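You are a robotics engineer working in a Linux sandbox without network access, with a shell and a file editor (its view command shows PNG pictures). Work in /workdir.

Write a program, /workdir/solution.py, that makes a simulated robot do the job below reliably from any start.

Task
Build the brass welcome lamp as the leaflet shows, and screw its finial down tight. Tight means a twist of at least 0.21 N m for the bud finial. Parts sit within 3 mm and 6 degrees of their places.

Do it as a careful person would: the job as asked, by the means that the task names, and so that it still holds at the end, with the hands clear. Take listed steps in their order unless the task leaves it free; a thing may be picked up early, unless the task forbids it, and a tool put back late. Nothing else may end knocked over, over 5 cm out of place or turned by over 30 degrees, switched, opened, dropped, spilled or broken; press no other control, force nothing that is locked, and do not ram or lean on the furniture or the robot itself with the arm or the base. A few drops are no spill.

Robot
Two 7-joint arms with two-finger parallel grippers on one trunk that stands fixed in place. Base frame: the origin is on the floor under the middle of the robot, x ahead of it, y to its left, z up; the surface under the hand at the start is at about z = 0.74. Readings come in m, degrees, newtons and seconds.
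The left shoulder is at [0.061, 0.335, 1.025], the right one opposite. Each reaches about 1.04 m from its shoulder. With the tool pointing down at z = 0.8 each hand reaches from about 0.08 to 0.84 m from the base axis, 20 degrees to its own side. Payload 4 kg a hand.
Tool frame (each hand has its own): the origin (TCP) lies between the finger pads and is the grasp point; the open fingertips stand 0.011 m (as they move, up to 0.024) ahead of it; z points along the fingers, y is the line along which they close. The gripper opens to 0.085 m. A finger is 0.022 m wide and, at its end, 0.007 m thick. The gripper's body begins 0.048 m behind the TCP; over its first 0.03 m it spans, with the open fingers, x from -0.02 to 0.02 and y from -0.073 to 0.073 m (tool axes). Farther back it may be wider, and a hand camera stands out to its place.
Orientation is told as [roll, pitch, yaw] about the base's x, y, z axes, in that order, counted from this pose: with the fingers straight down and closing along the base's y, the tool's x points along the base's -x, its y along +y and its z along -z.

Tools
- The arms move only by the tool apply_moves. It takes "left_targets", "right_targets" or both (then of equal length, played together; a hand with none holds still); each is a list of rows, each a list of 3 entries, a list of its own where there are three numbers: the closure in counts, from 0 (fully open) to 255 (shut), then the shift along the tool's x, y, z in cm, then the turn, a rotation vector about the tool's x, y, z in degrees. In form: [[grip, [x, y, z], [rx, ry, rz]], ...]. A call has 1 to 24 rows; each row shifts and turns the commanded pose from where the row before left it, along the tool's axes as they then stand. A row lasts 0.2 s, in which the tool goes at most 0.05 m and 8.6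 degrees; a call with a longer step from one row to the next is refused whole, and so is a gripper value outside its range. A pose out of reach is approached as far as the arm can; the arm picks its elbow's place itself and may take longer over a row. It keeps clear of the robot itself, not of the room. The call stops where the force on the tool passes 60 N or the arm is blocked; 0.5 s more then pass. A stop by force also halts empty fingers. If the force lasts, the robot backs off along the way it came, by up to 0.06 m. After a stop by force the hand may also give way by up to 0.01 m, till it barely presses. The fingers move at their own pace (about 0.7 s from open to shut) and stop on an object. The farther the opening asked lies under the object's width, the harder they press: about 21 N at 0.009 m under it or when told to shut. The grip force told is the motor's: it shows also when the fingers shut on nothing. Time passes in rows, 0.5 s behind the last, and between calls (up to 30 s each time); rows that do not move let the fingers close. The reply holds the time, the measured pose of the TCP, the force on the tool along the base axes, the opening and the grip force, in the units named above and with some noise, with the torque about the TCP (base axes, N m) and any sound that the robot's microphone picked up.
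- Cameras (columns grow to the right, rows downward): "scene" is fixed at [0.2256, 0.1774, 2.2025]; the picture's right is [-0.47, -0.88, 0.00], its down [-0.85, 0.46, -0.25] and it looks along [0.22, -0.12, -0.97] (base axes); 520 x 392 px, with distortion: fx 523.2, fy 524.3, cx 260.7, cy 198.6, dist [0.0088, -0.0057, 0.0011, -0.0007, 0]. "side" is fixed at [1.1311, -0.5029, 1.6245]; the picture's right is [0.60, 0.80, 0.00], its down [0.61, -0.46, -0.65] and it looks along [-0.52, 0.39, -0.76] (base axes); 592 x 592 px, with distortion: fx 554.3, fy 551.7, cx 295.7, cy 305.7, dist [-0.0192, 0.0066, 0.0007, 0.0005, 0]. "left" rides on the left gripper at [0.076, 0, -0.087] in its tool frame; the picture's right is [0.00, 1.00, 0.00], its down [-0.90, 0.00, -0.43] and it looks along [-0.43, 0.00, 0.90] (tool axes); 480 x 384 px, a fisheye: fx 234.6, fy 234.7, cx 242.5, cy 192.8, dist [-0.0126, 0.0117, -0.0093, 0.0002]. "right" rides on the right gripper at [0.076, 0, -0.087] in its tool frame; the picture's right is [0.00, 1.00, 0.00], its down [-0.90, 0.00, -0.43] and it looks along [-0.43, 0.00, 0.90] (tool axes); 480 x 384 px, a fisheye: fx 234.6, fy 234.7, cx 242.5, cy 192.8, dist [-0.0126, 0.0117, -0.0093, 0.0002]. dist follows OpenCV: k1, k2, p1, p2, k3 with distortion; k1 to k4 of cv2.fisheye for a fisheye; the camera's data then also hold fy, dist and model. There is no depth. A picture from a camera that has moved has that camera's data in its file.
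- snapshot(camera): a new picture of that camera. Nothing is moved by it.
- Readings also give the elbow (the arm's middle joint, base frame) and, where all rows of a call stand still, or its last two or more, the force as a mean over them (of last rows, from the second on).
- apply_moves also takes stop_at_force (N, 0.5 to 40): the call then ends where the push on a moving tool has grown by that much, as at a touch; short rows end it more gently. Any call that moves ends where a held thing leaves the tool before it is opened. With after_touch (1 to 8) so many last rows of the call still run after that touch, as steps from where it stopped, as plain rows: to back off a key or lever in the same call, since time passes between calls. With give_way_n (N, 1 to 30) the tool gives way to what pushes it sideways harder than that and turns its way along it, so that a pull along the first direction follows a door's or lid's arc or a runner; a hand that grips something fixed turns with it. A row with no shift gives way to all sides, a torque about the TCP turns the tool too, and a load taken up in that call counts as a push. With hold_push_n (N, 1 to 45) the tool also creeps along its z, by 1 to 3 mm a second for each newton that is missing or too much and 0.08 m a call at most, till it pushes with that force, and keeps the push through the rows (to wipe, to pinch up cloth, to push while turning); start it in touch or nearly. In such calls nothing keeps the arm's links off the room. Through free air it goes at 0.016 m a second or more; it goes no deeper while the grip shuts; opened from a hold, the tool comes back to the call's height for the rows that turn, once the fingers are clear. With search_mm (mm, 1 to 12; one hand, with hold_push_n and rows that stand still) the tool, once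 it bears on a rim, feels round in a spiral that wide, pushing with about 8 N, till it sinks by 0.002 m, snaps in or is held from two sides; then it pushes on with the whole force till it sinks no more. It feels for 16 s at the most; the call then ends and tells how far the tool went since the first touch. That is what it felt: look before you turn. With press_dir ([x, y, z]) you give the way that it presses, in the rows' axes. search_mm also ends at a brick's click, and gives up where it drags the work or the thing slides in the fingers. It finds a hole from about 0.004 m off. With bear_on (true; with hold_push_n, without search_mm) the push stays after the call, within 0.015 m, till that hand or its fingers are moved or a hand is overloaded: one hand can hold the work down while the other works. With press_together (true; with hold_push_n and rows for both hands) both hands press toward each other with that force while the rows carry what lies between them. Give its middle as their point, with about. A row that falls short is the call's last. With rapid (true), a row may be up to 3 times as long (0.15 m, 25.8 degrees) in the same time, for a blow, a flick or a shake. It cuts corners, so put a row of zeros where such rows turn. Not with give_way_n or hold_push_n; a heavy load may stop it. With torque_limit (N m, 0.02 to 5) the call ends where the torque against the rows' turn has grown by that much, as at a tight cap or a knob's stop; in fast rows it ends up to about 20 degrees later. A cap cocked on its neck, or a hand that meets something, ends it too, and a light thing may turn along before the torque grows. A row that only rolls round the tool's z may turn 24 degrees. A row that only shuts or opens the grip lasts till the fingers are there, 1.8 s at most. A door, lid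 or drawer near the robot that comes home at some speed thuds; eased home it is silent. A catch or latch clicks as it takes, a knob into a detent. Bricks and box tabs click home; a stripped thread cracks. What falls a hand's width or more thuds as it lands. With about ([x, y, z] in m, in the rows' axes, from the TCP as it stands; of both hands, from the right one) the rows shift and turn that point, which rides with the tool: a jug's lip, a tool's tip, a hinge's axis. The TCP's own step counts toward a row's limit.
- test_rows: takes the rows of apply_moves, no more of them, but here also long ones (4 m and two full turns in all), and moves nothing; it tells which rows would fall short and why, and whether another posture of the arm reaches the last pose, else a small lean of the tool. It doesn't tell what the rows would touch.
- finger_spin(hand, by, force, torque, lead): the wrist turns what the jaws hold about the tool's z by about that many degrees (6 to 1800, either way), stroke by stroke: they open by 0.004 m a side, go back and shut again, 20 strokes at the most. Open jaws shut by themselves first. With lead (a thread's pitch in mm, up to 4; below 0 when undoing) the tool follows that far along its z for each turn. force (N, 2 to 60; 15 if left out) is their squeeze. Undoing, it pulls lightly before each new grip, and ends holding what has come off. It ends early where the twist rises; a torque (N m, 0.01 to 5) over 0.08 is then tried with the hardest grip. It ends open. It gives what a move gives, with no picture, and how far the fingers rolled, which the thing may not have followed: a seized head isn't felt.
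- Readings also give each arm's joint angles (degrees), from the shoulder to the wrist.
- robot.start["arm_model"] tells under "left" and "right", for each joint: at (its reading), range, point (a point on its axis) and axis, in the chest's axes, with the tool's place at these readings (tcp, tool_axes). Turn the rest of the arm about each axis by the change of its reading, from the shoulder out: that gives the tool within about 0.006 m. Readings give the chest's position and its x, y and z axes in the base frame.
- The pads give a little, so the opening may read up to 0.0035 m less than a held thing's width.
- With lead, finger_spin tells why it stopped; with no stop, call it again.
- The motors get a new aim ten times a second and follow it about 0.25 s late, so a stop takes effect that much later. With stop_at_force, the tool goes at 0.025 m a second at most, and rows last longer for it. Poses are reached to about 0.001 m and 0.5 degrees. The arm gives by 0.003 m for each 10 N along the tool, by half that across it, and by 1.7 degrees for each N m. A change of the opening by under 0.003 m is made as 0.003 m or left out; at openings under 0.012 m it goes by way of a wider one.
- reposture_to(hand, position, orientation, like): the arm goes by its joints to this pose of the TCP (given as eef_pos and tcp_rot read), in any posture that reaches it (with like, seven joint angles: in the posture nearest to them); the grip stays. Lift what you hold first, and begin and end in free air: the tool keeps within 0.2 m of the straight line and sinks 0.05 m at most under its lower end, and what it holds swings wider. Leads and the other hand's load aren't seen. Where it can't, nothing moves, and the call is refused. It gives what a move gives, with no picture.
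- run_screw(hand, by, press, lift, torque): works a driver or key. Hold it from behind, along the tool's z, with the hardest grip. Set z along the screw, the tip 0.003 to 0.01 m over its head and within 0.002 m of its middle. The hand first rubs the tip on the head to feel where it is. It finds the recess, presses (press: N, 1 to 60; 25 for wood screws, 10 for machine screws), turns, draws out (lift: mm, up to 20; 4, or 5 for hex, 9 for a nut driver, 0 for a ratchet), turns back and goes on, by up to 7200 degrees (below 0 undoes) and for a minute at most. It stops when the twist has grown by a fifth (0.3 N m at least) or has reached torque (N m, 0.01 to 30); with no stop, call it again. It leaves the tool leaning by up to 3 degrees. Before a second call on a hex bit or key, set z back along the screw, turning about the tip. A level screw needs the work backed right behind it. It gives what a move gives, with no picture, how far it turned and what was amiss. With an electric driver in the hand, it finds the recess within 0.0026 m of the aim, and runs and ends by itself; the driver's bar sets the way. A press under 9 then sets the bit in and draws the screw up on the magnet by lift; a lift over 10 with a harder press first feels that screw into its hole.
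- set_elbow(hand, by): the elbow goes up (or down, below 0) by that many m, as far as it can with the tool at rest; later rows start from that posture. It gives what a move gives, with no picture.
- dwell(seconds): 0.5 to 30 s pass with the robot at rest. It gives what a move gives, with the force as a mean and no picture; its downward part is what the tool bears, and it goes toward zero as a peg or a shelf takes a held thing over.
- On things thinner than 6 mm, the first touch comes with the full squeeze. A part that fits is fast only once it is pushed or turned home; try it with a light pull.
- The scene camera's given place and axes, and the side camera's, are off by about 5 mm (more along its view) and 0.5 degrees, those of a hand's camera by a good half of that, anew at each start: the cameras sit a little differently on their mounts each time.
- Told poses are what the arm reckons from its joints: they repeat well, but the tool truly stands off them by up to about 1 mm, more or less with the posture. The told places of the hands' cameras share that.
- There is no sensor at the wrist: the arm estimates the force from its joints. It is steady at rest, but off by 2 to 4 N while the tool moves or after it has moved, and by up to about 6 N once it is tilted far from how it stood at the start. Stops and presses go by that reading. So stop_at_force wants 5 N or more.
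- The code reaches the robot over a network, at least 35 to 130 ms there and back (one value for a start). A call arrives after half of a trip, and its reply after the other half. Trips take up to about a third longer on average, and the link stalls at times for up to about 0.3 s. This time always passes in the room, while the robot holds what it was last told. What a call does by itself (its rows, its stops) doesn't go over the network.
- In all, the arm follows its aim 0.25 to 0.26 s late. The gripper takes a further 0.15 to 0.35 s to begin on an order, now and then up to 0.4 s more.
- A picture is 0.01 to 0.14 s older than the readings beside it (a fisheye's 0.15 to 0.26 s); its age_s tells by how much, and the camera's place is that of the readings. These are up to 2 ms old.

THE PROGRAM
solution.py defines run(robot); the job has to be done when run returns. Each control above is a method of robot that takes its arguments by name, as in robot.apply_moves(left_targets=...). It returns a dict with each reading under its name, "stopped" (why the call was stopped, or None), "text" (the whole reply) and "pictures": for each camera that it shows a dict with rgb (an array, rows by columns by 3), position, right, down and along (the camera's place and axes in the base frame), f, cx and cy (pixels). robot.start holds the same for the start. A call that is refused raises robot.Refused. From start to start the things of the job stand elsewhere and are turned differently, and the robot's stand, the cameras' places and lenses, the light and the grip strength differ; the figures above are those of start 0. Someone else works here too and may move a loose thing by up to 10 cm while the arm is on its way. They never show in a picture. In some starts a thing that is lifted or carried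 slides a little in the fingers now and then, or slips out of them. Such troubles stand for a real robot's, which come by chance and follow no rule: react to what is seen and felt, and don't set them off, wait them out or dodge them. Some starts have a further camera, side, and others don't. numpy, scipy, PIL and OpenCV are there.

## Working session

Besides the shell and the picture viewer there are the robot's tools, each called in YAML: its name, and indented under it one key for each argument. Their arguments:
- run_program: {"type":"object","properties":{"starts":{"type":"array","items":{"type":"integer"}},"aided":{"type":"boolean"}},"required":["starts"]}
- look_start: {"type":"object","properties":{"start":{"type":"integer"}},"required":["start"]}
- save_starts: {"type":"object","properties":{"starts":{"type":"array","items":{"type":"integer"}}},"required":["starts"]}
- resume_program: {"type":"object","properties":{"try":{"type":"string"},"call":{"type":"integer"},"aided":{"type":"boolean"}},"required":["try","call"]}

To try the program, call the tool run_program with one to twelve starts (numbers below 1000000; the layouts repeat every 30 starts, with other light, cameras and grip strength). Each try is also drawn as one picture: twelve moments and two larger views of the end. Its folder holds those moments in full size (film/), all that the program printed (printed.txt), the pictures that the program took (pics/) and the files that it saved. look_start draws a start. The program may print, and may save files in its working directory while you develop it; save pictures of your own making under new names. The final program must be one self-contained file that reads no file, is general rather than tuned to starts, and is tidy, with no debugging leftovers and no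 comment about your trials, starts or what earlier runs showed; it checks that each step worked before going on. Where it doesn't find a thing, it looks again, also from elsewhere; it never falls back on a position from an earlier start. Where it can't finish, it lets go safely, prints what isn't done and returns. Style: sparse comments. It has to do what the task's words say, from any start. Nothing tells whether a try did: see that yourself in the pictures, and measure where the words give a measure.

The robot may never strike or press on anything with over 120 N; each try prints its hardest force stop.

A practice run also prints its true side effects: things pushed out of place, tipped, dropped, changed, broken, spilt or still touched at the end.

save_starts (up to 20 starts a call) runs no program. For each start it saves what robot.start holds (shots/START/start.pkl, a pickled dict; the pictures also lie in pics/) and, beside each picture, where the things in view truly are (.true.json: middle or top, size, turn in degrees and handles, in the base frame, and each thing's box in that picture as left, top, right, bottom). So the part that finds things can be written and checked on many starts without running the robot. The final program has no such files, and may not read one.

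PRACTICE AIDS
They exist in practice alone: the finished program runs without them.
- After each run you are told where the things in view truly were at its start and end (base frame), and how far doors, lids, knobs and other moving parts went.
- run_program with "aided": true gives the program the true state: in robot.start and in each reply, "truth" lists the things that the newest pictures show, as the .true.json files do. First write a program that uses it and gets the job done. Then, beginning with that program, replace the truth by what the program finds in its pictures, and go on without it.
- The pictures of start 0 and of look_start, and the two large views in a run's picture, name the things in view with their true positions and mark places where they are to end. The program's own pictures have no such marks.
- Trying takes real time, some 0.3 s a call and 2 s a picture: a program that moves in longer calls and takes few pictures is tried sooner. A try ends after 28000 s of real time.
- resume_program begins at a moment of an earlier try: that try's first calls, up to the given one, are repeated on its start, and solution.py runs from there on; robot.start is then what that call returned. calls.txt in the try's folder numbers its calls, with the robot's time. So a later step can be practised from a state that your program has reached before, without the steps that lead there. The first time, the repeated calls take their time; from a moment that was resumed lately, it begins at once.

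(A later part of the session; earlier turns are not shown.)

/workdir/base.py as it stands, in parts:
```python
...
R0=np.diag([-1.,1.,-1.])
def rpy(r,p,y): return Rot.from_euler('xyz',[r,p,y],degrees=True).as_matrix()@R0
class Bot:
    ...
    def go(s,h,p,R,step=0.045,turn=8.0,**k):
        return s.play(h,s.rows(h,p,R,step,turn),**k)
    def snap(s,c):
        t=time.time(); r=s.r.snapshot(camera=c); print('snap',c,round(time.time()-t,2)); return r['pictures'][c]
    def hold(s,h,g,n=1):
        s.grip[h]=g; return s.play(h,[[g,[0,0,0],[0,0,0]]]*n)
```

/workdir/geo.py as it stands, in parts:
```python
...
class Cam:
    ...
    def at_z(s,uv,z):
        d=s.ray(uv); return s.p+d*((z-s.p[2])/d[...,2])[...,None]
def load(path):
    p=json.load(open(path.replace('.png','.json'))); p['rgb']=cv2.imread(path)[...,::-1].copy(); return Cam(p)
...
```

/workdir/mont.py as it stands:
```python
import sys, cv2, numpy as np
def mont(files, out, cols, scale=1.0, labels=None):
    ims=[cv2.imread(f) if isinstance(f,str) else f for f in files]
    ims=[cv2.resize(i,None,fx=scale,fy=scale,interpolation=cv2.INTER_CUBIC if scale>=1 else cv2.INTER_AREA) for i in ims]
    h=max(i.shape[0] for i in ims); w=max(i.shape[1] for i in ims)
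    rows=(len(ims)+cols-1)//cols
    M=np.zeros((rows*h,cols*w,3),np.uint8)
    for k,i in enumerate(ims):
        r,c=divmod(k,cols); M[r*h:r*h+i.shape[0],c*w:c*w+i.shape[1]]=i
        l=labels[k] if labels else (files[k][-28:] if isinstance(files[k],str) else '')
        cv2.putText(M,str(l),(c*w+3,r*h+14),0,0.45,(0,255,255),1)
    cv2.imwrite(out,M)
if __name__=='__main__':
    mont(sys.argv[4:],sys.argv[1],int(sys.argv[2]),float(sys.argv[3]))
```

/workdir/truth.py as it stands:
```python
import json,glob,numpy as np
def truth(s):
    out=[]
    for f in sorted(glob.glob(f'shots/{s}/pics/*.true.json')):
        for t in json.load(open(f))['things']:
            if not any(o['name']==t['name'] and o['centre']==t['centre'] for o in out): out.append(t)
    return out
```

View /workdir/v/a.png

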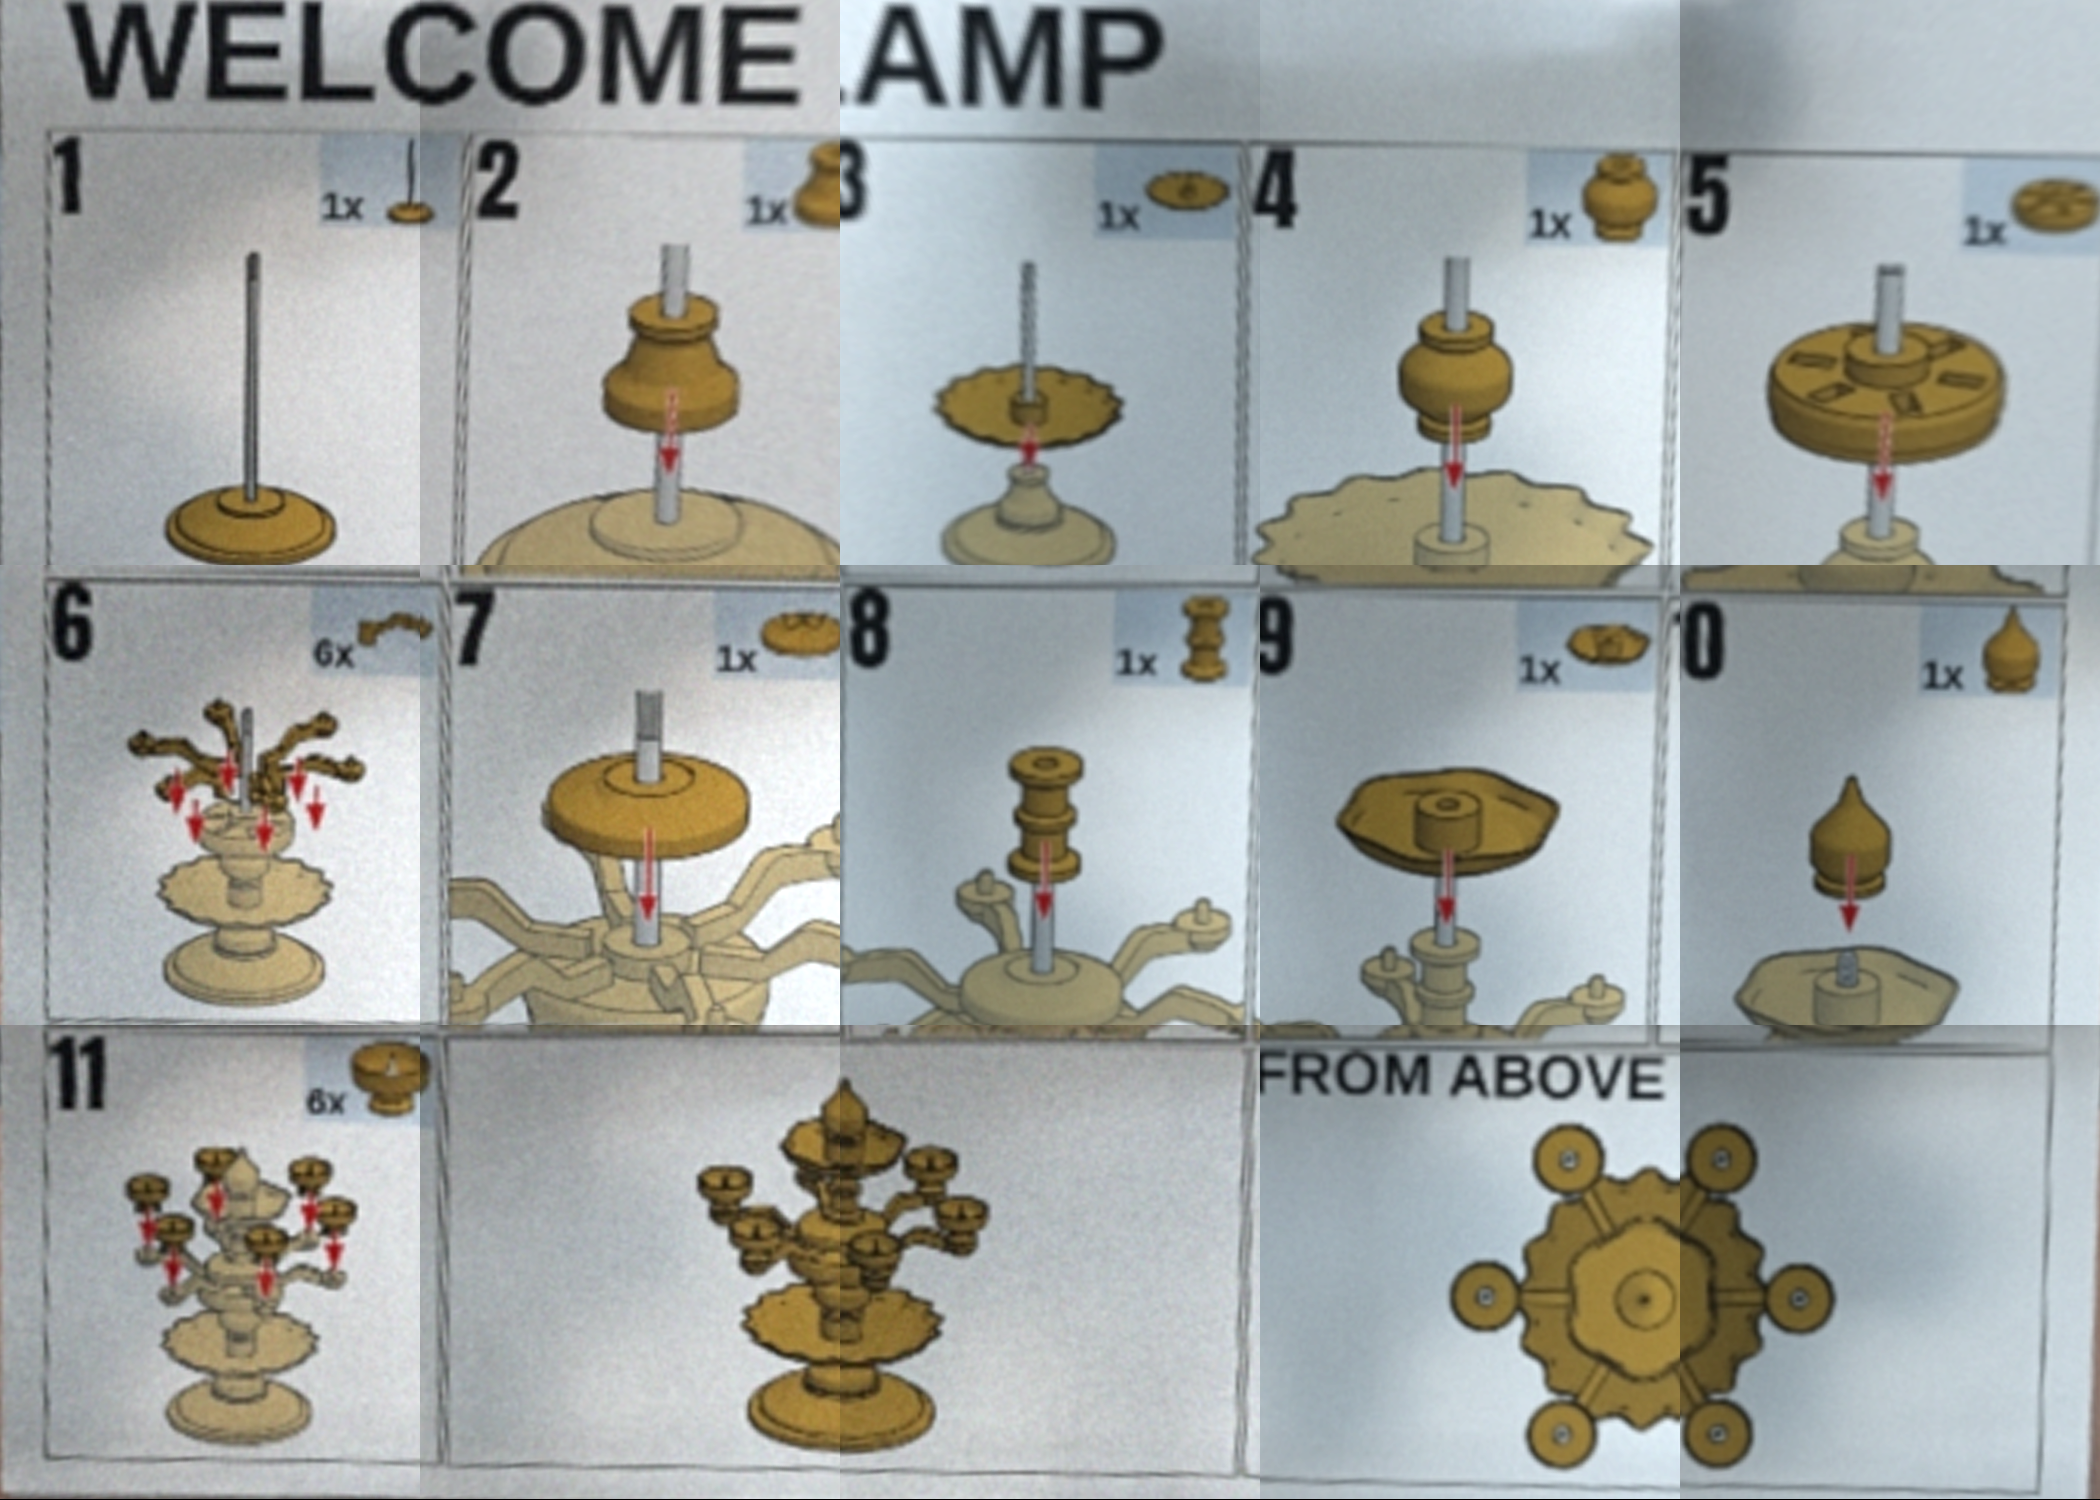

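```bash
cd /workdir
python3 -c "
from geo import *
from truth import *
b=load('shots/0/pics/000_side.png')
for n,uv,z in [('cap',(677,576),.755),('finial',(562,636),.755),('spool',(1166,606),.785),('sdish',(1058,574),.76),('cup',(561,695),.762),('rack1',(263,840),.76),('rack2',(506,705),.76),('rack3',(567,783),.74),('rack4',(322,931),.74),('hub',(987,494),.765)]:
    print(n,b.at_z(np.array(uv)/2.2-0.3,z).round(4))
for s in range(30):
    T=truth(s); print(s,[ (t['name'][:4],t['centre'][:2]) for t in T if t['name'] in('lamp foot','bell sleeve','ball sleeve')],[(t['tilt'],t['centre'][2]) for t in T if t['name']=='lamp arm' and (t['tilt'],t['centre'][2])!=(16,0.75)])
"
python3 mont.py v/a.png 4 0.85 shots/{10..21}/pics/000_side.png

```

```text
cap [0.4548 0.0364 0.755 ]
finial [ 0.453  -0.1015  0.755 ]
spool [0.788 0.365 0.785]
sdish [0.6847 0.3402 0.76  ]
cup [ 0.5182 -0.1464  0.762 ]
rack1 [ 0.4975 -0.4327  0.76  ]
rack2 [ 0.4966 -0.1922  0.76  ]
rack3 [ 0.5893 -0.1897  0.74  ]
rack4 [ 0.5915 -0.4305  0.74  ]
hub [0.5619 0.3676 0.765 ]
0 [('lamp', [0.683, -0.118]), ('bell', [0.716, 0.008]), ('ball', [0.564, -0.039])] [(16, 0.756)]
1 [('lamp', [0.602, -0.087]), ('bell', [0.732, -0.064]), ('ball', [0.435, 0.312])] [(0, 0.765), (3, 0.761)]
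2 [('lamp', [0.653, 0.005]), ('bell', [0.516, -0.134]), ('ball', [0.444, 0.129])] [(4, 0.763), (90, 0.748)]
3 [('lamp', [0.688, 0.062]), ('bell', [0.455, 0.143]), ('ball', [0.512, -0.036])] [(0, 0.765), (3, 0.761)]
4 [('lamp', [0.514, 0.159]), ('bell', [0.372, 0.193]), ('ball', [0.692, 0.166])] []
5 [('lamp', [0.556, -0.013]), ('bell', [0.348, -0.038]), ('ball', [0.664, -0.051])] [(90, 0.748), (0, 0.765)]
6 [('lamp', [0.583, 0.062]), ('bell', [0.713, 0.067]), ('ball', [0.41, 0.046])] []
7 [('lamp', [0.567, -0.007]), ('bell', [0.435, -0.075]), ('ball', [0.383, 0.089])] [(1, 0.76)]
8 [('lamp', [0.499, 0.047]), ('bell', [0.513, 0.288]), ('ball', [0.717, 0.123])] [(0, 0.765), (0, 0.765)]
9 [('lamp', [0.584, -0.004]), ('bell', [0.731, 0.134]), ('ball', [0.568, 0.459])] [(18, 0.752)]
10 [('lamp', [0.511, -0.142]), ('bell', [0.463, 0.16]), ('ball', [0.54, 0.261])] []
11 [('lamp', [0.645, 0.048]), ('bell', [0.459, 0.172]), ('ball', [0.702, 0.343])] [(90, 0.754)]
12 [('lamp', [0.563, 0.135]), ('bell', [0.686, 0.162]), ('ball', [0.812, 0.448])] [(0, 0.765), (90, 0.754)]
13 [('lamp', [0.642, -0.077]), ('bell', [0.759, -0.076]), ('ball', [0.598, 0.269])] []
14 [('lamp', [0.676, 0.024]), ('bell', [0.946, 0.356]), ('ball', [0.586, 0.171])] [(0, 0.765), (2, 0.761)]
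15 [('lamp', [0.603, 0.026]), ('bell', [0.488, 0.15]), ('ball', [0.515, 0.277])] [(30, 0.758), (0, 0.765), (5, 0.761)]
16 [('lamp', [0.601, -0.045]), ('bell', [0.46, 0.216]), ('ball', [0.488, 0.081])] [(0, 0.765)]
17 [('lamp', [0.63, 0.03]), ('bell', [0.51, 0.012]), ('ball', [0.506, 0.196])] [(23, 0.76)]
18 [('lamp', [0.579, 0.104]), ('bell', [0.426, 0.102]), ('ball', [0.447, 0.285])] []
19 [('lamp', [0.655, 0.11]), ('bell', [0.448, 0.181]), ('ball', [0.407, 0.052])] [(22, 0.754), (90, 0.748)]
20 [('lamp', [0.526, 0.055]), ('bell', [0.362, 0.174]), ('ball', [0.358, 0.028])] [(0, 0.765), (23, 0.76)]
21 [('lamp', [0.509, 0.045]), ('bell', [0.543, 0.533]), ('ball', [0.502, 0.171])] [(6, 0.763)]
22 [('lamp', [0.63, 0.08]), ('bell', [0.456, 0.274]), ('ball', [0.523, -0.044])] []
23 [('lamp', [0.602, 0.097]), ('bell', [0.595, 0.537]), ('ball', [0.74, 0.065])] []
24 [('lamp', [0.472, 0.051]), ('bell', [0.691, -0.009]), ('ball', [0.348, 0.039])] []
25 [('lamp', [0.577, 0.075]), ('bell', [0.76, 0.29]), ('ball', [0.445, 0.032])] []
26 [('lamp', [0.68, -0.02]), ('bell', [0.638, 0.109]), ('ball', [0.639, 0.208])] []
27 [('lamp', [0.63, 0.056]), ('bell', [0.413, 0.251]), ('ball', [0.504, 0.259])] [(1, 0.76)]
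28 [('lamp', [0.486, 0.11]), ('bell', [0.69, 0.098]), ('ball', [0.352, 0.098])] []
29 [('lamp', [0.744, -0.004]), ('bell', [0.544, 0.175]), ('ball', [0.493, 0.246])] []
```

View /workdir/v/a.png

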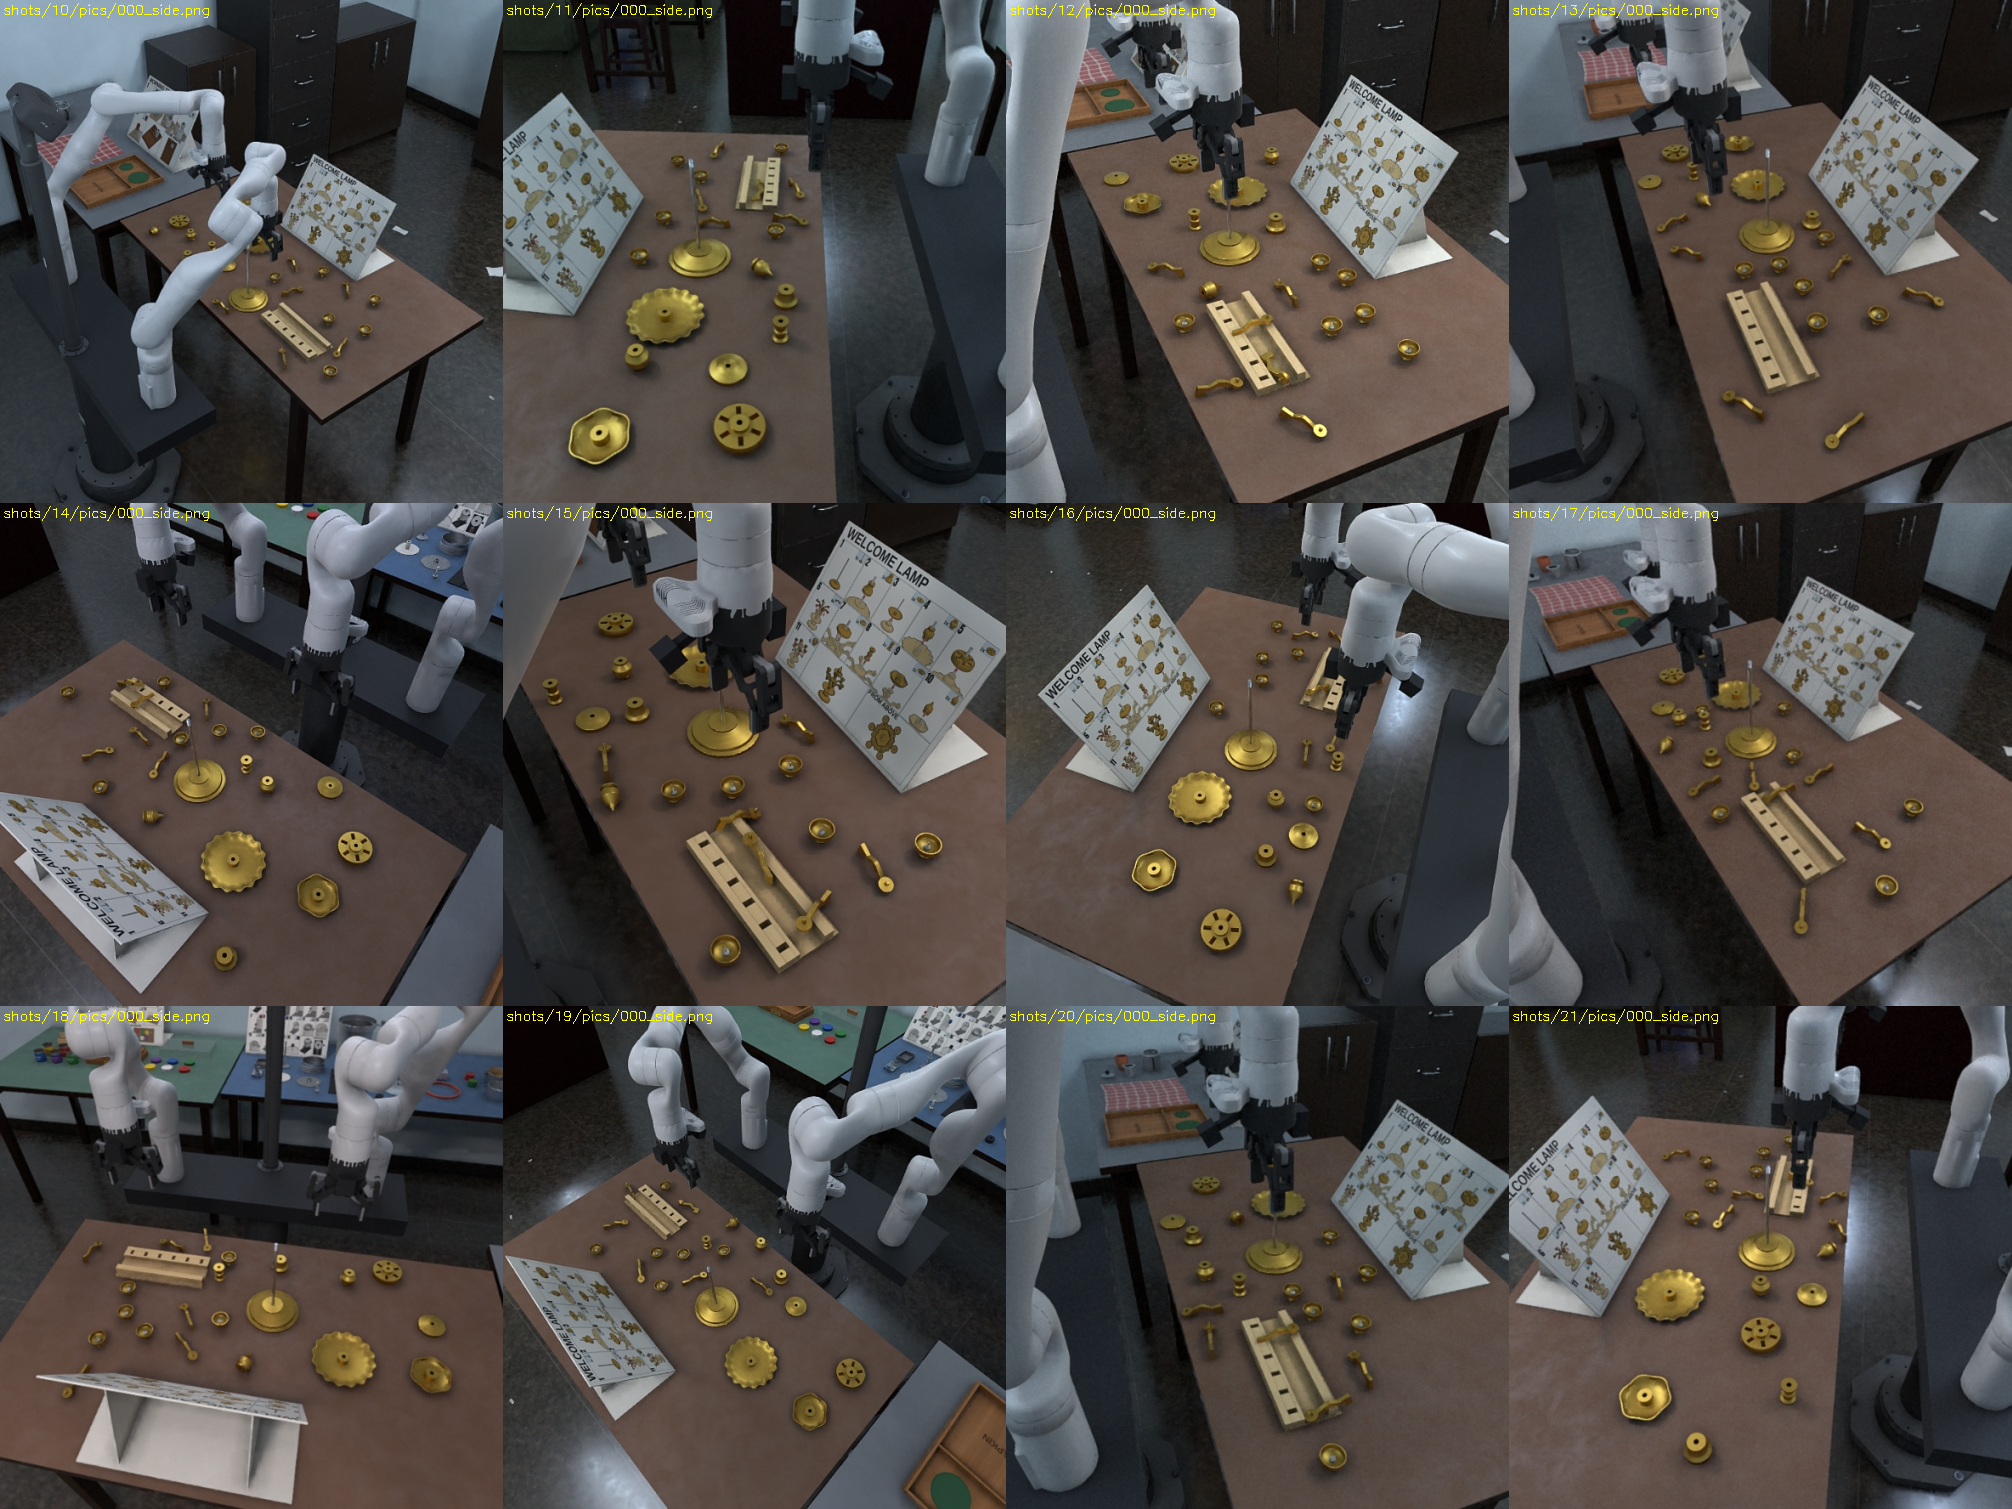

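```bash
cd /workdir; python3 -c "
import pickle,numpy as np
from scipy.spatial.transform import Rotation as Rot
np.set_printoptions(precision=4,suppress=True)
for st in (0,4,7):
  s=pickle.load(open(f'shots/{st}/start.pkl','rb'))
  print(s['chest position'],s['chest axes'])
  for h in ('left','right'):
    m=s['arm_model'][h]; P=np.array(m['point']); A=np.array(m['axis']); at=np.array(m['at']); t=np.array(m['tcp']); X=np.array(m['tool_axes'])
    for i in range(7):
        R=Rot.from_rotvec(-A[i]/np.linalg.norm(A[i])*np.radians(at[i])).as_matrix()
        P[i+1:]=(P[i+1:]-P[i])@R.T+P[i]; A[i+1:]=A[i+1:]@R.T; t=R@(t-P[i])+P[i]; X=X@R.T
    if st==0: print(h);print(np.c_[P,A]);print(t);print(X)
    else: print(P[0],t)
for st in range(30):
  s=pickle.load(open(f'shots/{st}/start.pkl','rb'))
  print(st,s['left_eef_pos'],s['right_eef_pos'],s['left_joint angles'],s['right_joint angles'],s['pictures']['left']['f'],s['pictures']['right']['f'],s['pictures']['left']['rgb'].shape)
"

```

```text
[0.0001, 0.0, 1.0249] [[1.0, -0.0002, 0.0], [0.0002, 1.0, 0.0], [0.0, 0.0, 1.0]]
left
[[ 0.06    0.33   -0.1284  0.      0.     -1.    ]
 [ 0.06    0.3354 -0.      0.      1.      0.    ]
 [ 0.06    0.3417  0.2104  0.0001  0.      1.    ]
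 [ 0.06    0.3354  0.4208 -0.0001  1.      0.    ]
 [ 0.0601  0.329   0.6292  0.0002 -0.      1.    ]
 [ 0.0601  0.3288  0.7351 -0.0001  1.      0.    ]
 [ 0.0601  0.3286  0.9025  0.0001 -0.      1.    ]]
[0.0601 0.3286 1.0446]
[[-1.     -0.0001  0.0001]
 [ 0.0001 -1.     -0.    ]
 [ 0.0001 -0.      1.    ]]
right
[[ 0.06   -0.33   -0.1284  0.      0.      1.    ]
 [ 0.06   -0.3353  0.      0.      1.      0.    ]
 [ 0.0601 -0.3418  0.2104 -0.0001 -0.     -1.    ]
 [ 0.06   -0.3354  0.4208  0.0002  1.     -0.0001]
 [ 0.06   -0.329   0.6292 -0.0001 -0.0001 -1.    ]
 [ 0.06   -0.3288  0.7351  0.0002  1.     -0.0001]
 [ 0.06   -0.3287  0.9025 -0.0002 -0.0001 -1.    ]]
[ 0.06   -0.3287  1.0446]
[[-1.      0.0001  0.0002]
 [-0.0001 -1.      0.0001]
 [ 0.0002  0.0001  1.    ]]
[-0.0, -0.0001, 1.0246] [[1.0, -0.0002, 0.0], [0.0002, 1.0, 0.0], [0.0, 0.0, 1.0]]
[ 0.06    0.33   -0.1284] [0.06   0.3286 1.0446]
[ 0.06   -0.33   -0.1284] [ 0.0601 -0.3287  1.0447]
[0.0, 0.0, 1.0248] [[1.0, 0.0, 0.0], [0.0, 1.0, 0.0], [0.0, 0.0, 1.0]]
[ 0.06    0.33   -0.1284] [0.0598 0.3286 1.0445]
[ 0.06   -0.33   -0.1284] [ 0.0599 -0.3287  1.0446]
0 [0.4485, 0.1021, 1.064] [0.4966, -0.3584, 1.071] [11.6, 21.8, -28.1, 78.7, 10.2, 81.9, 140.7] [39.6, 27.3, 69.8, 82.5, -25.5, 87.6, -151.0] 234.6 234.6 (384, 480, 3)
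1 [0.5332, 0.1042, 1.0229] [0.5443, -0.3116, 0.9855] [9.2, 33.9, -30.4, 68.4, 16.6, 81.8, 142.5] [-31.2, 39.7, -61.1, 81.7, 34.7, 78.8, 149.2] 234.6 234.6 (384, 480, 3)
2 [0.5306, 0.1185, 1.0129] [0.4845, -0.2477, 1.0609] [6.2, 33.5, -32.5, 71.8, 17.5, 79.5, 142.5] [-28.9, 29.5, -65.4, 82.1, 26.9, 85.1, 144.0] 234.6 234.6 (384, 480, 3)
3 [0.5087, 0.191, 1.0026] [0.4776, -0.2588, 1.0196] [-9.1, 29.9, -42.4, 83.1, 20.4, 74.9, 145.2] [-33.3, 33.2, -70.6, 89.3, 31.7, 80.1, 140.1] 234.6 234.6 (384, 480, 3)
4 [0.4732, 0.2658, 1.0545] [0.5288, -0.1279, 1.0058] [-31.2, 25.8, -61.0, 85.5, 22.6, 81.9, 149.5] [1.4, 34.5, -39.4, 74.1, 21.5, 78.6, 140.0] 234.6 234.6 (384, 480, 3)
5 [0.456, 0.0555, 0.9943] [0.4301, -0.3324, 1.0732] [19.4, 28.1, -24.1, 81.9, 11.6, 72.5, 135.4] [121.1, -39.4, 77.9, 94.0, 38.6, 94.5, 137.0] 234.6 234.6 (384, 480, 3)
6 [0.5124, 0.1802, 1.0343] [0.4338, -0.1516, 1.088] [-10.7, 31.7, -49.9, 77.2, 23.9, 82.0, 141.8] [-4.1, 18.5, -41.7, 81.4, 12.3, 84.7, 142.8] 234.6 234.6 (384, 480, 3)
7 [0.4564, 0.0562, 0.9988] [0.5062, -0.3708, 1.003] [21.7, 27.3, -20.2, 81.5, 9.6, 72.9, 137.3] [28.5, 26.1, 51.2, 89.8, -21.0, 74.0, -154.5] 234.6 234.6 (384, 480, 3)
8 [0.4786, 0.2577, 0.9975] [0.4339, -0.1526, 1.0718] [-8.9, 20.6, -25.7, 92.7, 9.4, 68.8, 161.2] [-4.7, 18.9, -42.2, 84.0, 12.7, 82.0, 142.3] 234.6 234.6 (384, 480, 3)
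9 [0.4983, 0.217, 1.0185] [0.4384, -0.1402, 1.0624] [-25.9, 39.5, -74.1, 84.0, 38.0, 84.6, 132.0] [0.4, 19.4, -37.2, 84.0, 12.0, 80.3, 142.2] 234.6 234.6 (384, 480, 3)
10 [0.5377, 0.0776, 1.0496] [0.461, -0.2876, 1.0649] [14.8, 35.0, -26.4, 60.4, 14.8, 87.6, 142.4] [-42.3, 33.8, -82.4, 86.5, 33.5, 88.7, 140.5] 234.6 234.6 (384, 480, 3)
11 [0.4239, 0.1765, 1.0655] [0.4376, -0.1416, 1.0811] [2.7, 13.6, -25.7, 88.7, 6.0, 79.0, 151.2] [-0.1, 19.1, -37.8, 81.1, 11.5, 83.8, 142.4] 234.6 234.6 (384, 480, 3)
12 [0.4701, 0.2725, 1.0701] [0.4368, -0.1427, 1.0944] [-8.3, 15.8, -21.6, 84.7, 5.8, 80.6, 166.5] [3.6, 17.6, -32.1, 79.4, 9.4, 85.6, 144.8] 234.6 234.6 (384, 480, 3)
13 [0.4413, 0.1295, 1.0551] [0.4607, -0.2892, 1.0917] [-1.9, 22.2, -43.2, 83.5, 15.0, 80.2, 137.9] [-41.6, 29.7, -78.5, 82.5, 29.3, 90.8, 145.2] 234.6 234.6 (384, 480, 3)
14 [0.4986, 0.216, 1.025] [0.5056, -0.1997, 1.0425] [-7.7, 24.4, -33.4, 83.7, 13.6, 75.9, 153.3] [-14.5, 29.9, -51.4, 78.7, 23.2, 82.1, 143.8] 234.6 234.6 (384, 480, 3)
15 [0.5198, 0.1586, 1.0319] [0.5042, -0.2022, 1.0243] [-0.4, 29.8, -35.2, 74.9, 16.9, 80.4, 146.0] [-15.3, 30.6, -51.8, 81.5, 24.0, 79.3, 143.1] 234.6 234.6 (384, 480, 3)
16 [0.3734, 0.0458, 1.0511] [0.5485, -0.3044, 0.9965] [23.7, 18.0, -25.3, 85.9, 7.7, 77.8, 130.5] [-29.9, 39.5, -61.1, 79.5, 34.4, 80.6, 149.2] 234.6 234.6 (384, 480, 3)
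17 [0.5525, 0.2973, 0.9886] [0.4375, -0.1405, 1.083] [-24.1, 35.9, -49.1, 79.7, 27.1, 76.5, 154.2] [-1.6, 19.7, -40.5, 80.7, 12.7, 84.3, 141.3] 234.6 234.6 (384, 480, 3)
18 [0.4942, 0.2263, 1.0144] [0.4885, -0.2395, 1.0298] [-20.8, 29.8, -54.5, 86.0, 24.5, 76.8, 144.3] [-22.9, 27.4, -53.6, 85.6, 21.9, 78.1, 147.5] 234.6 234.6 (384, 480, 3)
19 [0.4852, 0.2451, 1.0596] [0.524, -0.1434, 1.0175] [-20.0, 23.5, -47.1, 82.2, 17.1, 81.7, 152.8] [-0.9, 32.8, -40.2, 74.8, 20.8, 79.6, 141.8] 234.6 234.6 (384, 480, 3)
20 [0.4652, 0.2814, 1.0151] [0.4204, -0.1864, 1.0677] [-34.8, 26.7, -61.8, 92.9, 24.2, 75.0, 149.2] [-14.9, 16.3, -48.1, 89.1, 12.2, 80.0, 145.8] 234.6 234.6 (384, 480, 3)
21 [0.4343, 0.1513, 1.0515] [0.4133, -0.2015, 1.0966] [-0.4, 18.4, -35.5, 87.1, 10.8, 78.0, 144.0] [-30.8, 21.3, -72.3, 86.2, 20.3, 87.2, 138.6] 234.6 234.6 (384, 480, 3)
22 [0.4179, 0.1913, 1.0922] [0.5054, -0.2006, 1.0029] [-25.1, 19.8, -64.7, 85.7, 17.9, 85.8, 140.4] [-15.7, 32.3, -52.7, 84.1, 26.0, 76.4, 141.2] 234.6 234.6 (384, 480, 3)
23 [0.4616, 0.2873, 1.0448] [0.4396, -0.1348, 1.0487] [-38.8, 27.2, -68.5, 89.5, 25.7, 80.9, 148.4] [0.9, 20.6, -37.6, 85.2, 12.7, 78.4, 140.8] 234.6 234.6 (384, 480, 3)
24 [0.4331, 0.1548, 1.0777] [0.478, -0.2597, 1.0669] [-1.2, 17.4, -36.2, 83.5, 10.3, 82.5, 145.0] [-34.1, 32.6, -74.9, 82.6, 31.4, 88.2, 140.7] 234.6 234.6 (384, 480, 3)
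25 [0.5047, 0.1985, 1.0118] [0.4406, -0.1309, 1.0705] [-9.6, 28.4, -41.3, 83.0, 18.8, 75.8, 147.1] [-0.3, 21.0, -40.7, 81.4, 13.6, 82.6, 139.8] 234.6 234.6 (384, 480, 3)
26 [0.4307, 0.1615, 1.0769] [0.5059, -0.1992, 1.0253] [-0.9, 16.2, -34.0, 84.6, 9.1, 81.9, 146.6] [-15.0, 31.1, -52.3, 80.9, 24.6, 79.8, 142.4] 234.6 234.6 (384, 480, 3)
27 [0.4839, 0.2462, 1.0286] [0.5131, -0.1778, 1.0101] [-20.3, 24.7, -47.1, 86.6, 18.4, 76.9, 151.9] [-8.5, 31.6, -45.4, 80.2, 22.5, 77.5, 142.7] 234.6 234.6 (384, 480, 3)
28 [0.485, 0.2443, 1.0602] [0.4404, -0.1317, 1.0573] [-18.4, 22.8, -44.3, 82.1, 15.9, 81.6, 154.0] [1.6, 20.6, -37.2, 83.6, 12.4, 79.9, 140.9] 234.6 234.6 (384, 480, 3)
29 [0.4721, 0.27, 1.0204] [0.5022, -0.208, 1.0187] [-35.3, 31.3, -69.4, 90.6, 29.9, 78.9, 142.8] [-18.1, 31.8, -55.7, 83.0, 26.3, 79.0, 141.4] 234.6 234.6 (384, 480, 3)
```

```bash
cd /workdir; cat > ex1.py <<'E'
def eul(R): return Rot.from_matrix(R@R0.T).as_euler('xyz',degrees=True).tolist()
CAM=np.array([0.076,0,-0.087])
def run(robot):
    b=Bot(robot)
    S=np.array([0.47,0.08,1.03])
    b.go('left',S+[0,0.1,0],rpy(0,0,90))
    def view(c,el):
        e=np.radians(el); z=np.array([0,np.cos(e),np.sin(e)]); y=np.array([1.,0,0]); R=np.c_[np.cross(y,z),y,z]
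        return np.array(c)-R@CAM,R
    p,R=view(S+[0,-0.2,0],10)
    b.last=robot.reposture_to(hand='right',position=p.tolist(),orientation=eul(R)); print(b.last['text'])
    b.go('left',S,rpy(0,0,0)); b.go('right',*view(S+[0,-0.2,0.06],20)); b.snap('right')
    b.hold('left',255); b.snap('right'); b.snap('left');b.hold('left',128); b.snap('right'); b.snap('left')
    b.hold('left',0)
    b.go('left',S,rpy(0,0,90)); b.snap('right')
    b.hold('left',255); b.snap('right');b.hold('left',0)
    parts=[('bell',(0.716,0.008),0.775,0.03),('ball',(0.564,-0.039),0.78,0.04),('hub',(0.559,0.363),0.765,0.02),('cap',(0.452,0.033),0.753,0.06),('spool',(0.785,0.361),0.78,0.024),('sdish',(0.682,0.336),0.762,0.022),('dish',(0.654,0.178),0.758,0.02),('cup',(0.516,-0.150),0.766,0.038)]
    for n,xy,top,w in parts:
        b.go('right',*view(S+[0,-0.4,0.0],10))
        R=rpy(0,0,90)
        b.go('left',[*xy,1.03] if n not in('spool','bell') else [xy[0]-0.03,xy[1],0.96],R)
        b.go('left',[*xy,0.83],R); b.hold('left',0); b.snap('left')
        tip={'bell':0.012,'ball':0.024,'hub':0.005,'cap':0.012,'spool':0.008,'sdish':0.008,'dish':0.008,'cup':0.012}[n]
        z=top-tip+(0.023 if w<0.05 else 0.019)
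        b.hold('left',int(255*(1-min(0.085,w+0.025)/0.085)))
        b.go('left',[*xy,z],R); b.hold('left',255); b.snap('left')
        b.go('left',[xy[0]-0.03,xy[1],0.95],R); b.go('left',S,R)
        mid=S[2]-(z-(0.74+top)/2); d=0.062+(0.04 if n=='dish' else 0.012 if n in('hub','sdish') else 0)
        print('PART',n,'tcp over table',z-0.74)
        b.go('right',*view([S[0],S[1]-0.15,mid],10))
        for dz,el in((0,10),(0.03,0),(-0.045,45)):
            b.go('right',*view([S[0],S[1]-d*(0.8 if dz<0 else 1),mid+dz],el)); b.hold('right',0); b.snap('right')
        b.go('right',*view([S[0],S[1]-0.15,mid],10))
        b.go('right',*view(S+[0,-0.4,0.0],10))
        b.go('left',[xy[0]-0.03,xy[1],0.95],R);b.go('left',[*xy,z+0.01],R);b.go('left',[*xy,z+0.0005],R)
        b.hold('left',int(255*(1-min(0.085,w+0.025)/0.085))); b.go('left',[xy[0],xy[1],0.83],R);b.go('left',[xy[0]-0.03,xy[1],0.95],R); b.hold('left',0)
        b.go('left',S+[0,0.1,0],R)
E
cat base.py ex1.py > solution.py
```

```text
(no output)
```

run_program:
  starts: [0]

```text
start 0: the program crashed; ended at 3 s after 2 calls; force stops 0; side effects: none; picture: runs/006_start0/film.png
truly, at the start (base frame, m): lamp foot middle [0.683, -0.118, 0.858], turned 89.0 degrees; bell sleeve middle [0.716, 0.008, 0.758], turned 82.0 degrees; large drip dish middle [0.654, 0.178, 0.749], turned -70.0 degrees; ball sleeve middle [0.564, -0.039, 0.76], turned -37.0 degrees; arm hub middle [0.559, 0.363, 0.752], turned -52.0 degrees; lamp arm middle [0.447, -0.259, 0.75], turned 179.0 degrees; oil cup middle [0.798, 0.048, 0.753], turned -26.0 degrees; lamp arm middle [0.69, -0.394, 0.75], turned -22.0 degrees; oil cup middle [0.637, -0.233, 0.753], turned 130.0 degrees; lamp arm middle [0.439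, -0.356, 0.75], turned 125.0 degrees; oil cup middle [0.646, -0.311, 0.753], turned -49.0 degrees; lamp arm middle [0.55, -0.517, 0.75], turned -101.0 degrees; oil cup middle [0.72, -0.308, 0.753], turned -68.0 degrees; lamp arm middle [0.539, -0.322, 0.756], turned -77.0 degrees; oil cup middle [0.795, -0.256, 0.753], turned 114.0 degrees; lamp arm middle [0.707, -0.539, 0.75], turned 78.0 degrees
truly, at the end (base frame, m): lamp foot middle [0.683, -0.118, 0.858], turned 89.0 degrees; bell sleeve middle [0.716, 0.008, 0.758], turned 82.0 degrees; large drip dish middle [0.654, 0.178, 0.749], turned -70.0 degrees; ball sleeve middle [0.564, -0.039, 0.76], turned -37.0 degrees; arm hub middle [0.559, 0.363, 0.752], turned -52.0 degrees; lamp arm middle [0.447, -0.259, 0.75], turned 179.0 degrees; oil cup middle [0.798, 0.048, 0.753], turned -26.0 degrees; lamp arm middle [0.69, -0.394, 0.75], turned -22.0 degrees; oil cup middle [0.637, -0.233, 0.753], turned 130.0 degrees; lamp arm middle [0.439, -0.356, 0.75], turned 125.0 degrees; oil cup middle [0.646, -0.311, 0.753], turned -49.0 degrees; lamp arm middle [0.55, -0.517, 0.75], turned -101.0 degrees; oil cup middle [0.72, -0.308, 0.753], turned -68.0 degrees; lamp arm middle [0.539, -0.322, 0.756], turned -77.0 degrees; oil cup middle [0.795, -0.256, 0.753], turned 114.0 degrees; lamp arm middle [0.707, -0.539, 0.75], turned 78.0 degrees
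mv left 12 t 3.0 [0.4694, 0.1804, 1.0298] [0.1, 0.0, 90.2] F [-2.1, -0.9, 1.0] M [0.12, -0.32, -0.08] w 0.0853 0.1 None [] 0.99
Traceback (most recent call last):
  File "solution.py", line 42, in run
    b.last=robot.reposture_to(hand='right',position=p.tolist(),orientation=eul(R)); print(b.last['text'])
           ~~~~~~~~~~~~~~~~~~^^^^^^^^^^^^^^^^^^^^^^^^^^^^^^^^^^^^^^^^^^^^^^^^^^^^^
Refused: it found no way there; nothing moved
```

```bash
cd /workdir; python3 - <<'E'
s=open('ex1.py').read()
s=s.replace("""    b.last=robot.reposture_to(hand='right',position=p.tolist(),orientation=eul(R)); print(b.last['text'])
""","""    b.go('right',[0.47,-0.35,1.05],rpy(0,0,135)); b.go('right',[0.47,-0.35,1.05],rpy(0,0,270)); b.go('right',*view(S+[0,-0.4,0.0],10)); print(b.last['text'])
""")
open('ex1.py','w').write(s)
E
cat base.py ex1.py > solution.py
```

```text
(no output)
```

run_program:
  starts: [0]

```text
start 0: the program ran to its end; ended at 366 s after 267 calls; force stops 0; side effects: none; picture: runs/007_start0/film.png
truly, at the start (base frame, m): lamp foot middle [0.683, -0.118, 0.858], turned 89.0 degrees; bell sleeve middle [0.716, 0.008, 0.758], turned 82.0 degrees; large drip dish middle [0.654, 0.178, 0.749], turned -70.0 degrees; ball sleeve middle [0.564, -0.039, 0.76], turned -37.0 degrees; arm hub middle [0.559, 0.363, 0.752], turned -52.0 degrees; lamp arm middle [0.447, -0.259, 0.75], turned 179.0 degrees; oil cup middle [0.798, 0.048, 0.753], turned -26.0 degrees; lamp arm middle [0.69, -0.394, 0.75], turned -22.0 degrees; oil cup middle [0.637, -0.233, 0.753], turned 130.0 degrees; lamp arm middle [0.439, -0.356, 0.75], turned 125.0 degrees; oil cup middle [0.646, -0.311, 0.753], turned -49.0 degrees; lamp arm middle [0.55,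 -0.517, 0.75], turned -101.0 degrees; oil cup middle [0.72, -0.308, 0.753], turned -68.0 degrees; lamp arm middle [0.539, -0.322, 0.756], turned -77.0 degrees; oil cup middle [0.795, -0.256, 0.753], turned 114.0 degrees; lamp arm middle [0.707, -0.539, 0.75], turned 78.0 degrees
truly, at the end (base frame, m): lamp foot middle [0.683, -0.118, 0.858], turned 89.0 degrees; bell sleeve middle [0.716, 0.007, 0.758], turned 90.0 degrees; large drip dish middle [0.655, 0.177, 0.749], turned -70.0 degrees; ball sleeve middle [0.564, -0.039, 0.76], turned -37.0 degrees; arm hub middle [0.559, 0.363, 0.752], turned -54.0 degrees; lamp arm middle [0.446, -0.25, 0.748], turned -167.0 degrees; oil cup middle [0.798, 0.048, 0.753], turned -26.0 degrees; lamp arm middle [0.69, -0.394, 0.75], turned -22.0 degrees; oil cup middle [0.637, -0.233, 0.753], turned 130.0 degrees; lamp arm middle [0.439, -0.356, 0.75], turned 125.0 degrees; oil cup middle [0.646, -0.311, 0.753], turned -49.0 degrees; lamp arm middle [0.55, -0.517, 0.75], turned -101.0 degrees; oil cup middle [0.72, -0.308, 0.753], turned -68.0 degrees; lamp arm middle [0.539, -0.322, 0.756], turned -77.0 degrees; oil cup middle [0.795, -0.256, 0.753], turned 114.0 degrees; lamp arm middle [0.707, -0.539, 0.75], turned 78.0 degrees
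0.03700000000000003
mv right 6 t 341.0 [0.4708, 0.0285, 0.9464] [-179.9, 80.2, 89.9] F [0.2, 8.1, 2.2] M [-0.29, 0.04, -0.1] w 0.0853 0.1 None [] 0.71
mv right 2 t 342.1 [0.4694, 0.1159, 0.9462] [178.5, 79.7, 88.9] F [-0.4, 7.2, 2.3] M [-0.34, 0.07, -0.21] w 0.0853 0.0 None [] 0.5
mv right 1 t 343.7 [0.4688, 0.1173, 0.9463] [178.5, 79.7, 88.7] F [-1.1, 6.2, 1.7] M [-0.18, 0.04, -0.36] w 0.0853 0.0 None [] 0.39
snap right 0.44
mv right 2 t 344.9 [0.4707, 0.1044, 0.96] [-14.6, 89.9, -104.7] F [-0.2, 7.5, 1.3] M [-0.24, 0.18, -0.26] w 0.0853 0.0 None [] 0.32
mv right 1 t 345.7 [0.4707, 0.1047, 0.9601] [-4.7, 90.0, -94.8] F [-0.3, 7.5, 1.1] M [-0.21, 0.17, -0.27] w 0.0853 0.1 None [] 0.29
snap right 0.48
mv right 6 t 348.3 [0.471, 0.1291, 0.966] [178.5, 64.0, 88.7] F [-1.5, 8.7, 3.0] M [0.02, 0.14, -0.41] w 0.0853 0.0 stopped in row 5 (right hand): the arm was blocked (upper arm on something outside); the commanded pose is now the measured one [] 0.6
mv right 1 t 349.1 [0.471, 0.1292, 0.9659] [178.4, 64.0, 88.7] F [-1.5, 8.5, 3.0] M [0.0, 0.14, -0.41] w 0.0853 0.1 None [] 0.24
snap right 0.44
mv right 3 t 350.5 [0.4693, 0.0289, 0.9449] [-179.4, 80.0, 90.3] F [-0.7, 8.4, 2.9] M [-0.34, 0.07, -0.28] w 0.0853 0.0 None [] 0.35
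mv right 6 t 352.3 [0.4716, -0.2217, 0.9716] [-179.7, 80.2, 90.2] F [-1.1, 9.7, 1.7] M [-0.07, 0.16, -0.22] w 0.0853 0.1 None [] 0.54
mv left 6 t 354.9 [0.4864, -0.1499, 0.9505] [0.0, -0.1, 89.9] F [0.7, 0.8, 0.3] M [-0.11, 0.15, -0.03] w 0.0 14.8 None [] 0.69
mv left 4 t 356.4 [0.5201, -0.1586, 0.8116] [-1.6, 2.8, 89.4] F [-0.6, -3.7, 32.9] M [-1.1, -0.18, 0.02] w 0.0 15.2 None [] 0.42
mv left 1 t 357.2 [0.5152, -0.1511, 0.7788] [-0.5, 1.1, 90.3] F [-2.0, -4.5, 33.7] M [-1.25, -0.51, -0.08] w 0.0 15.2 None [] 0.26
mv left 1 t 358.8 [0.5153, -0.1513, 0.7798] [-0.5, 1.2, 90.0] F [-2.2, -4.4, 32.7] M [-1.45, -0.69, -0.25] w 0.0633 0.1 None [] 0.53
mv left 2 t 359.9 [0.515, -0.1501, 0.8224] [-0.1, -0.9, 89.7] F [-4.0, -5.2, 23.0] M [-0.79, -0.79, -0.49] w 0.0633 0.0 None [] 0.38
mv left 3 t 361.6 [0.4856, -0.1378, 0.8733] [4.9, -8.1, 91.3] F [-1.6, 0.2, 3.2] M [-0.16, -0.17, -0.3] w 0.0633 0.1 stopped in row 3 (left hand): the arm was blocked; the commanded pose is now the measured one [] 0.6
mv left 1 t 363.8 [0.485, -0.1362, 0.8708] [5.3, -9.3, 91.2] F [1.5, 0.3, 1.1] M [-0.02, 0.09, 0.16] w 0.0853 0.0 None [] 0.46
mv left 8 t 366.2 [0.4689, 0.1797, 1.0314] [-0.1, 0.0, 90.2] F [1.1, -0.6, -0.7] M [0.05, 0.19, -0.03] w 0.0853 0.1 None [] 0.64
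```

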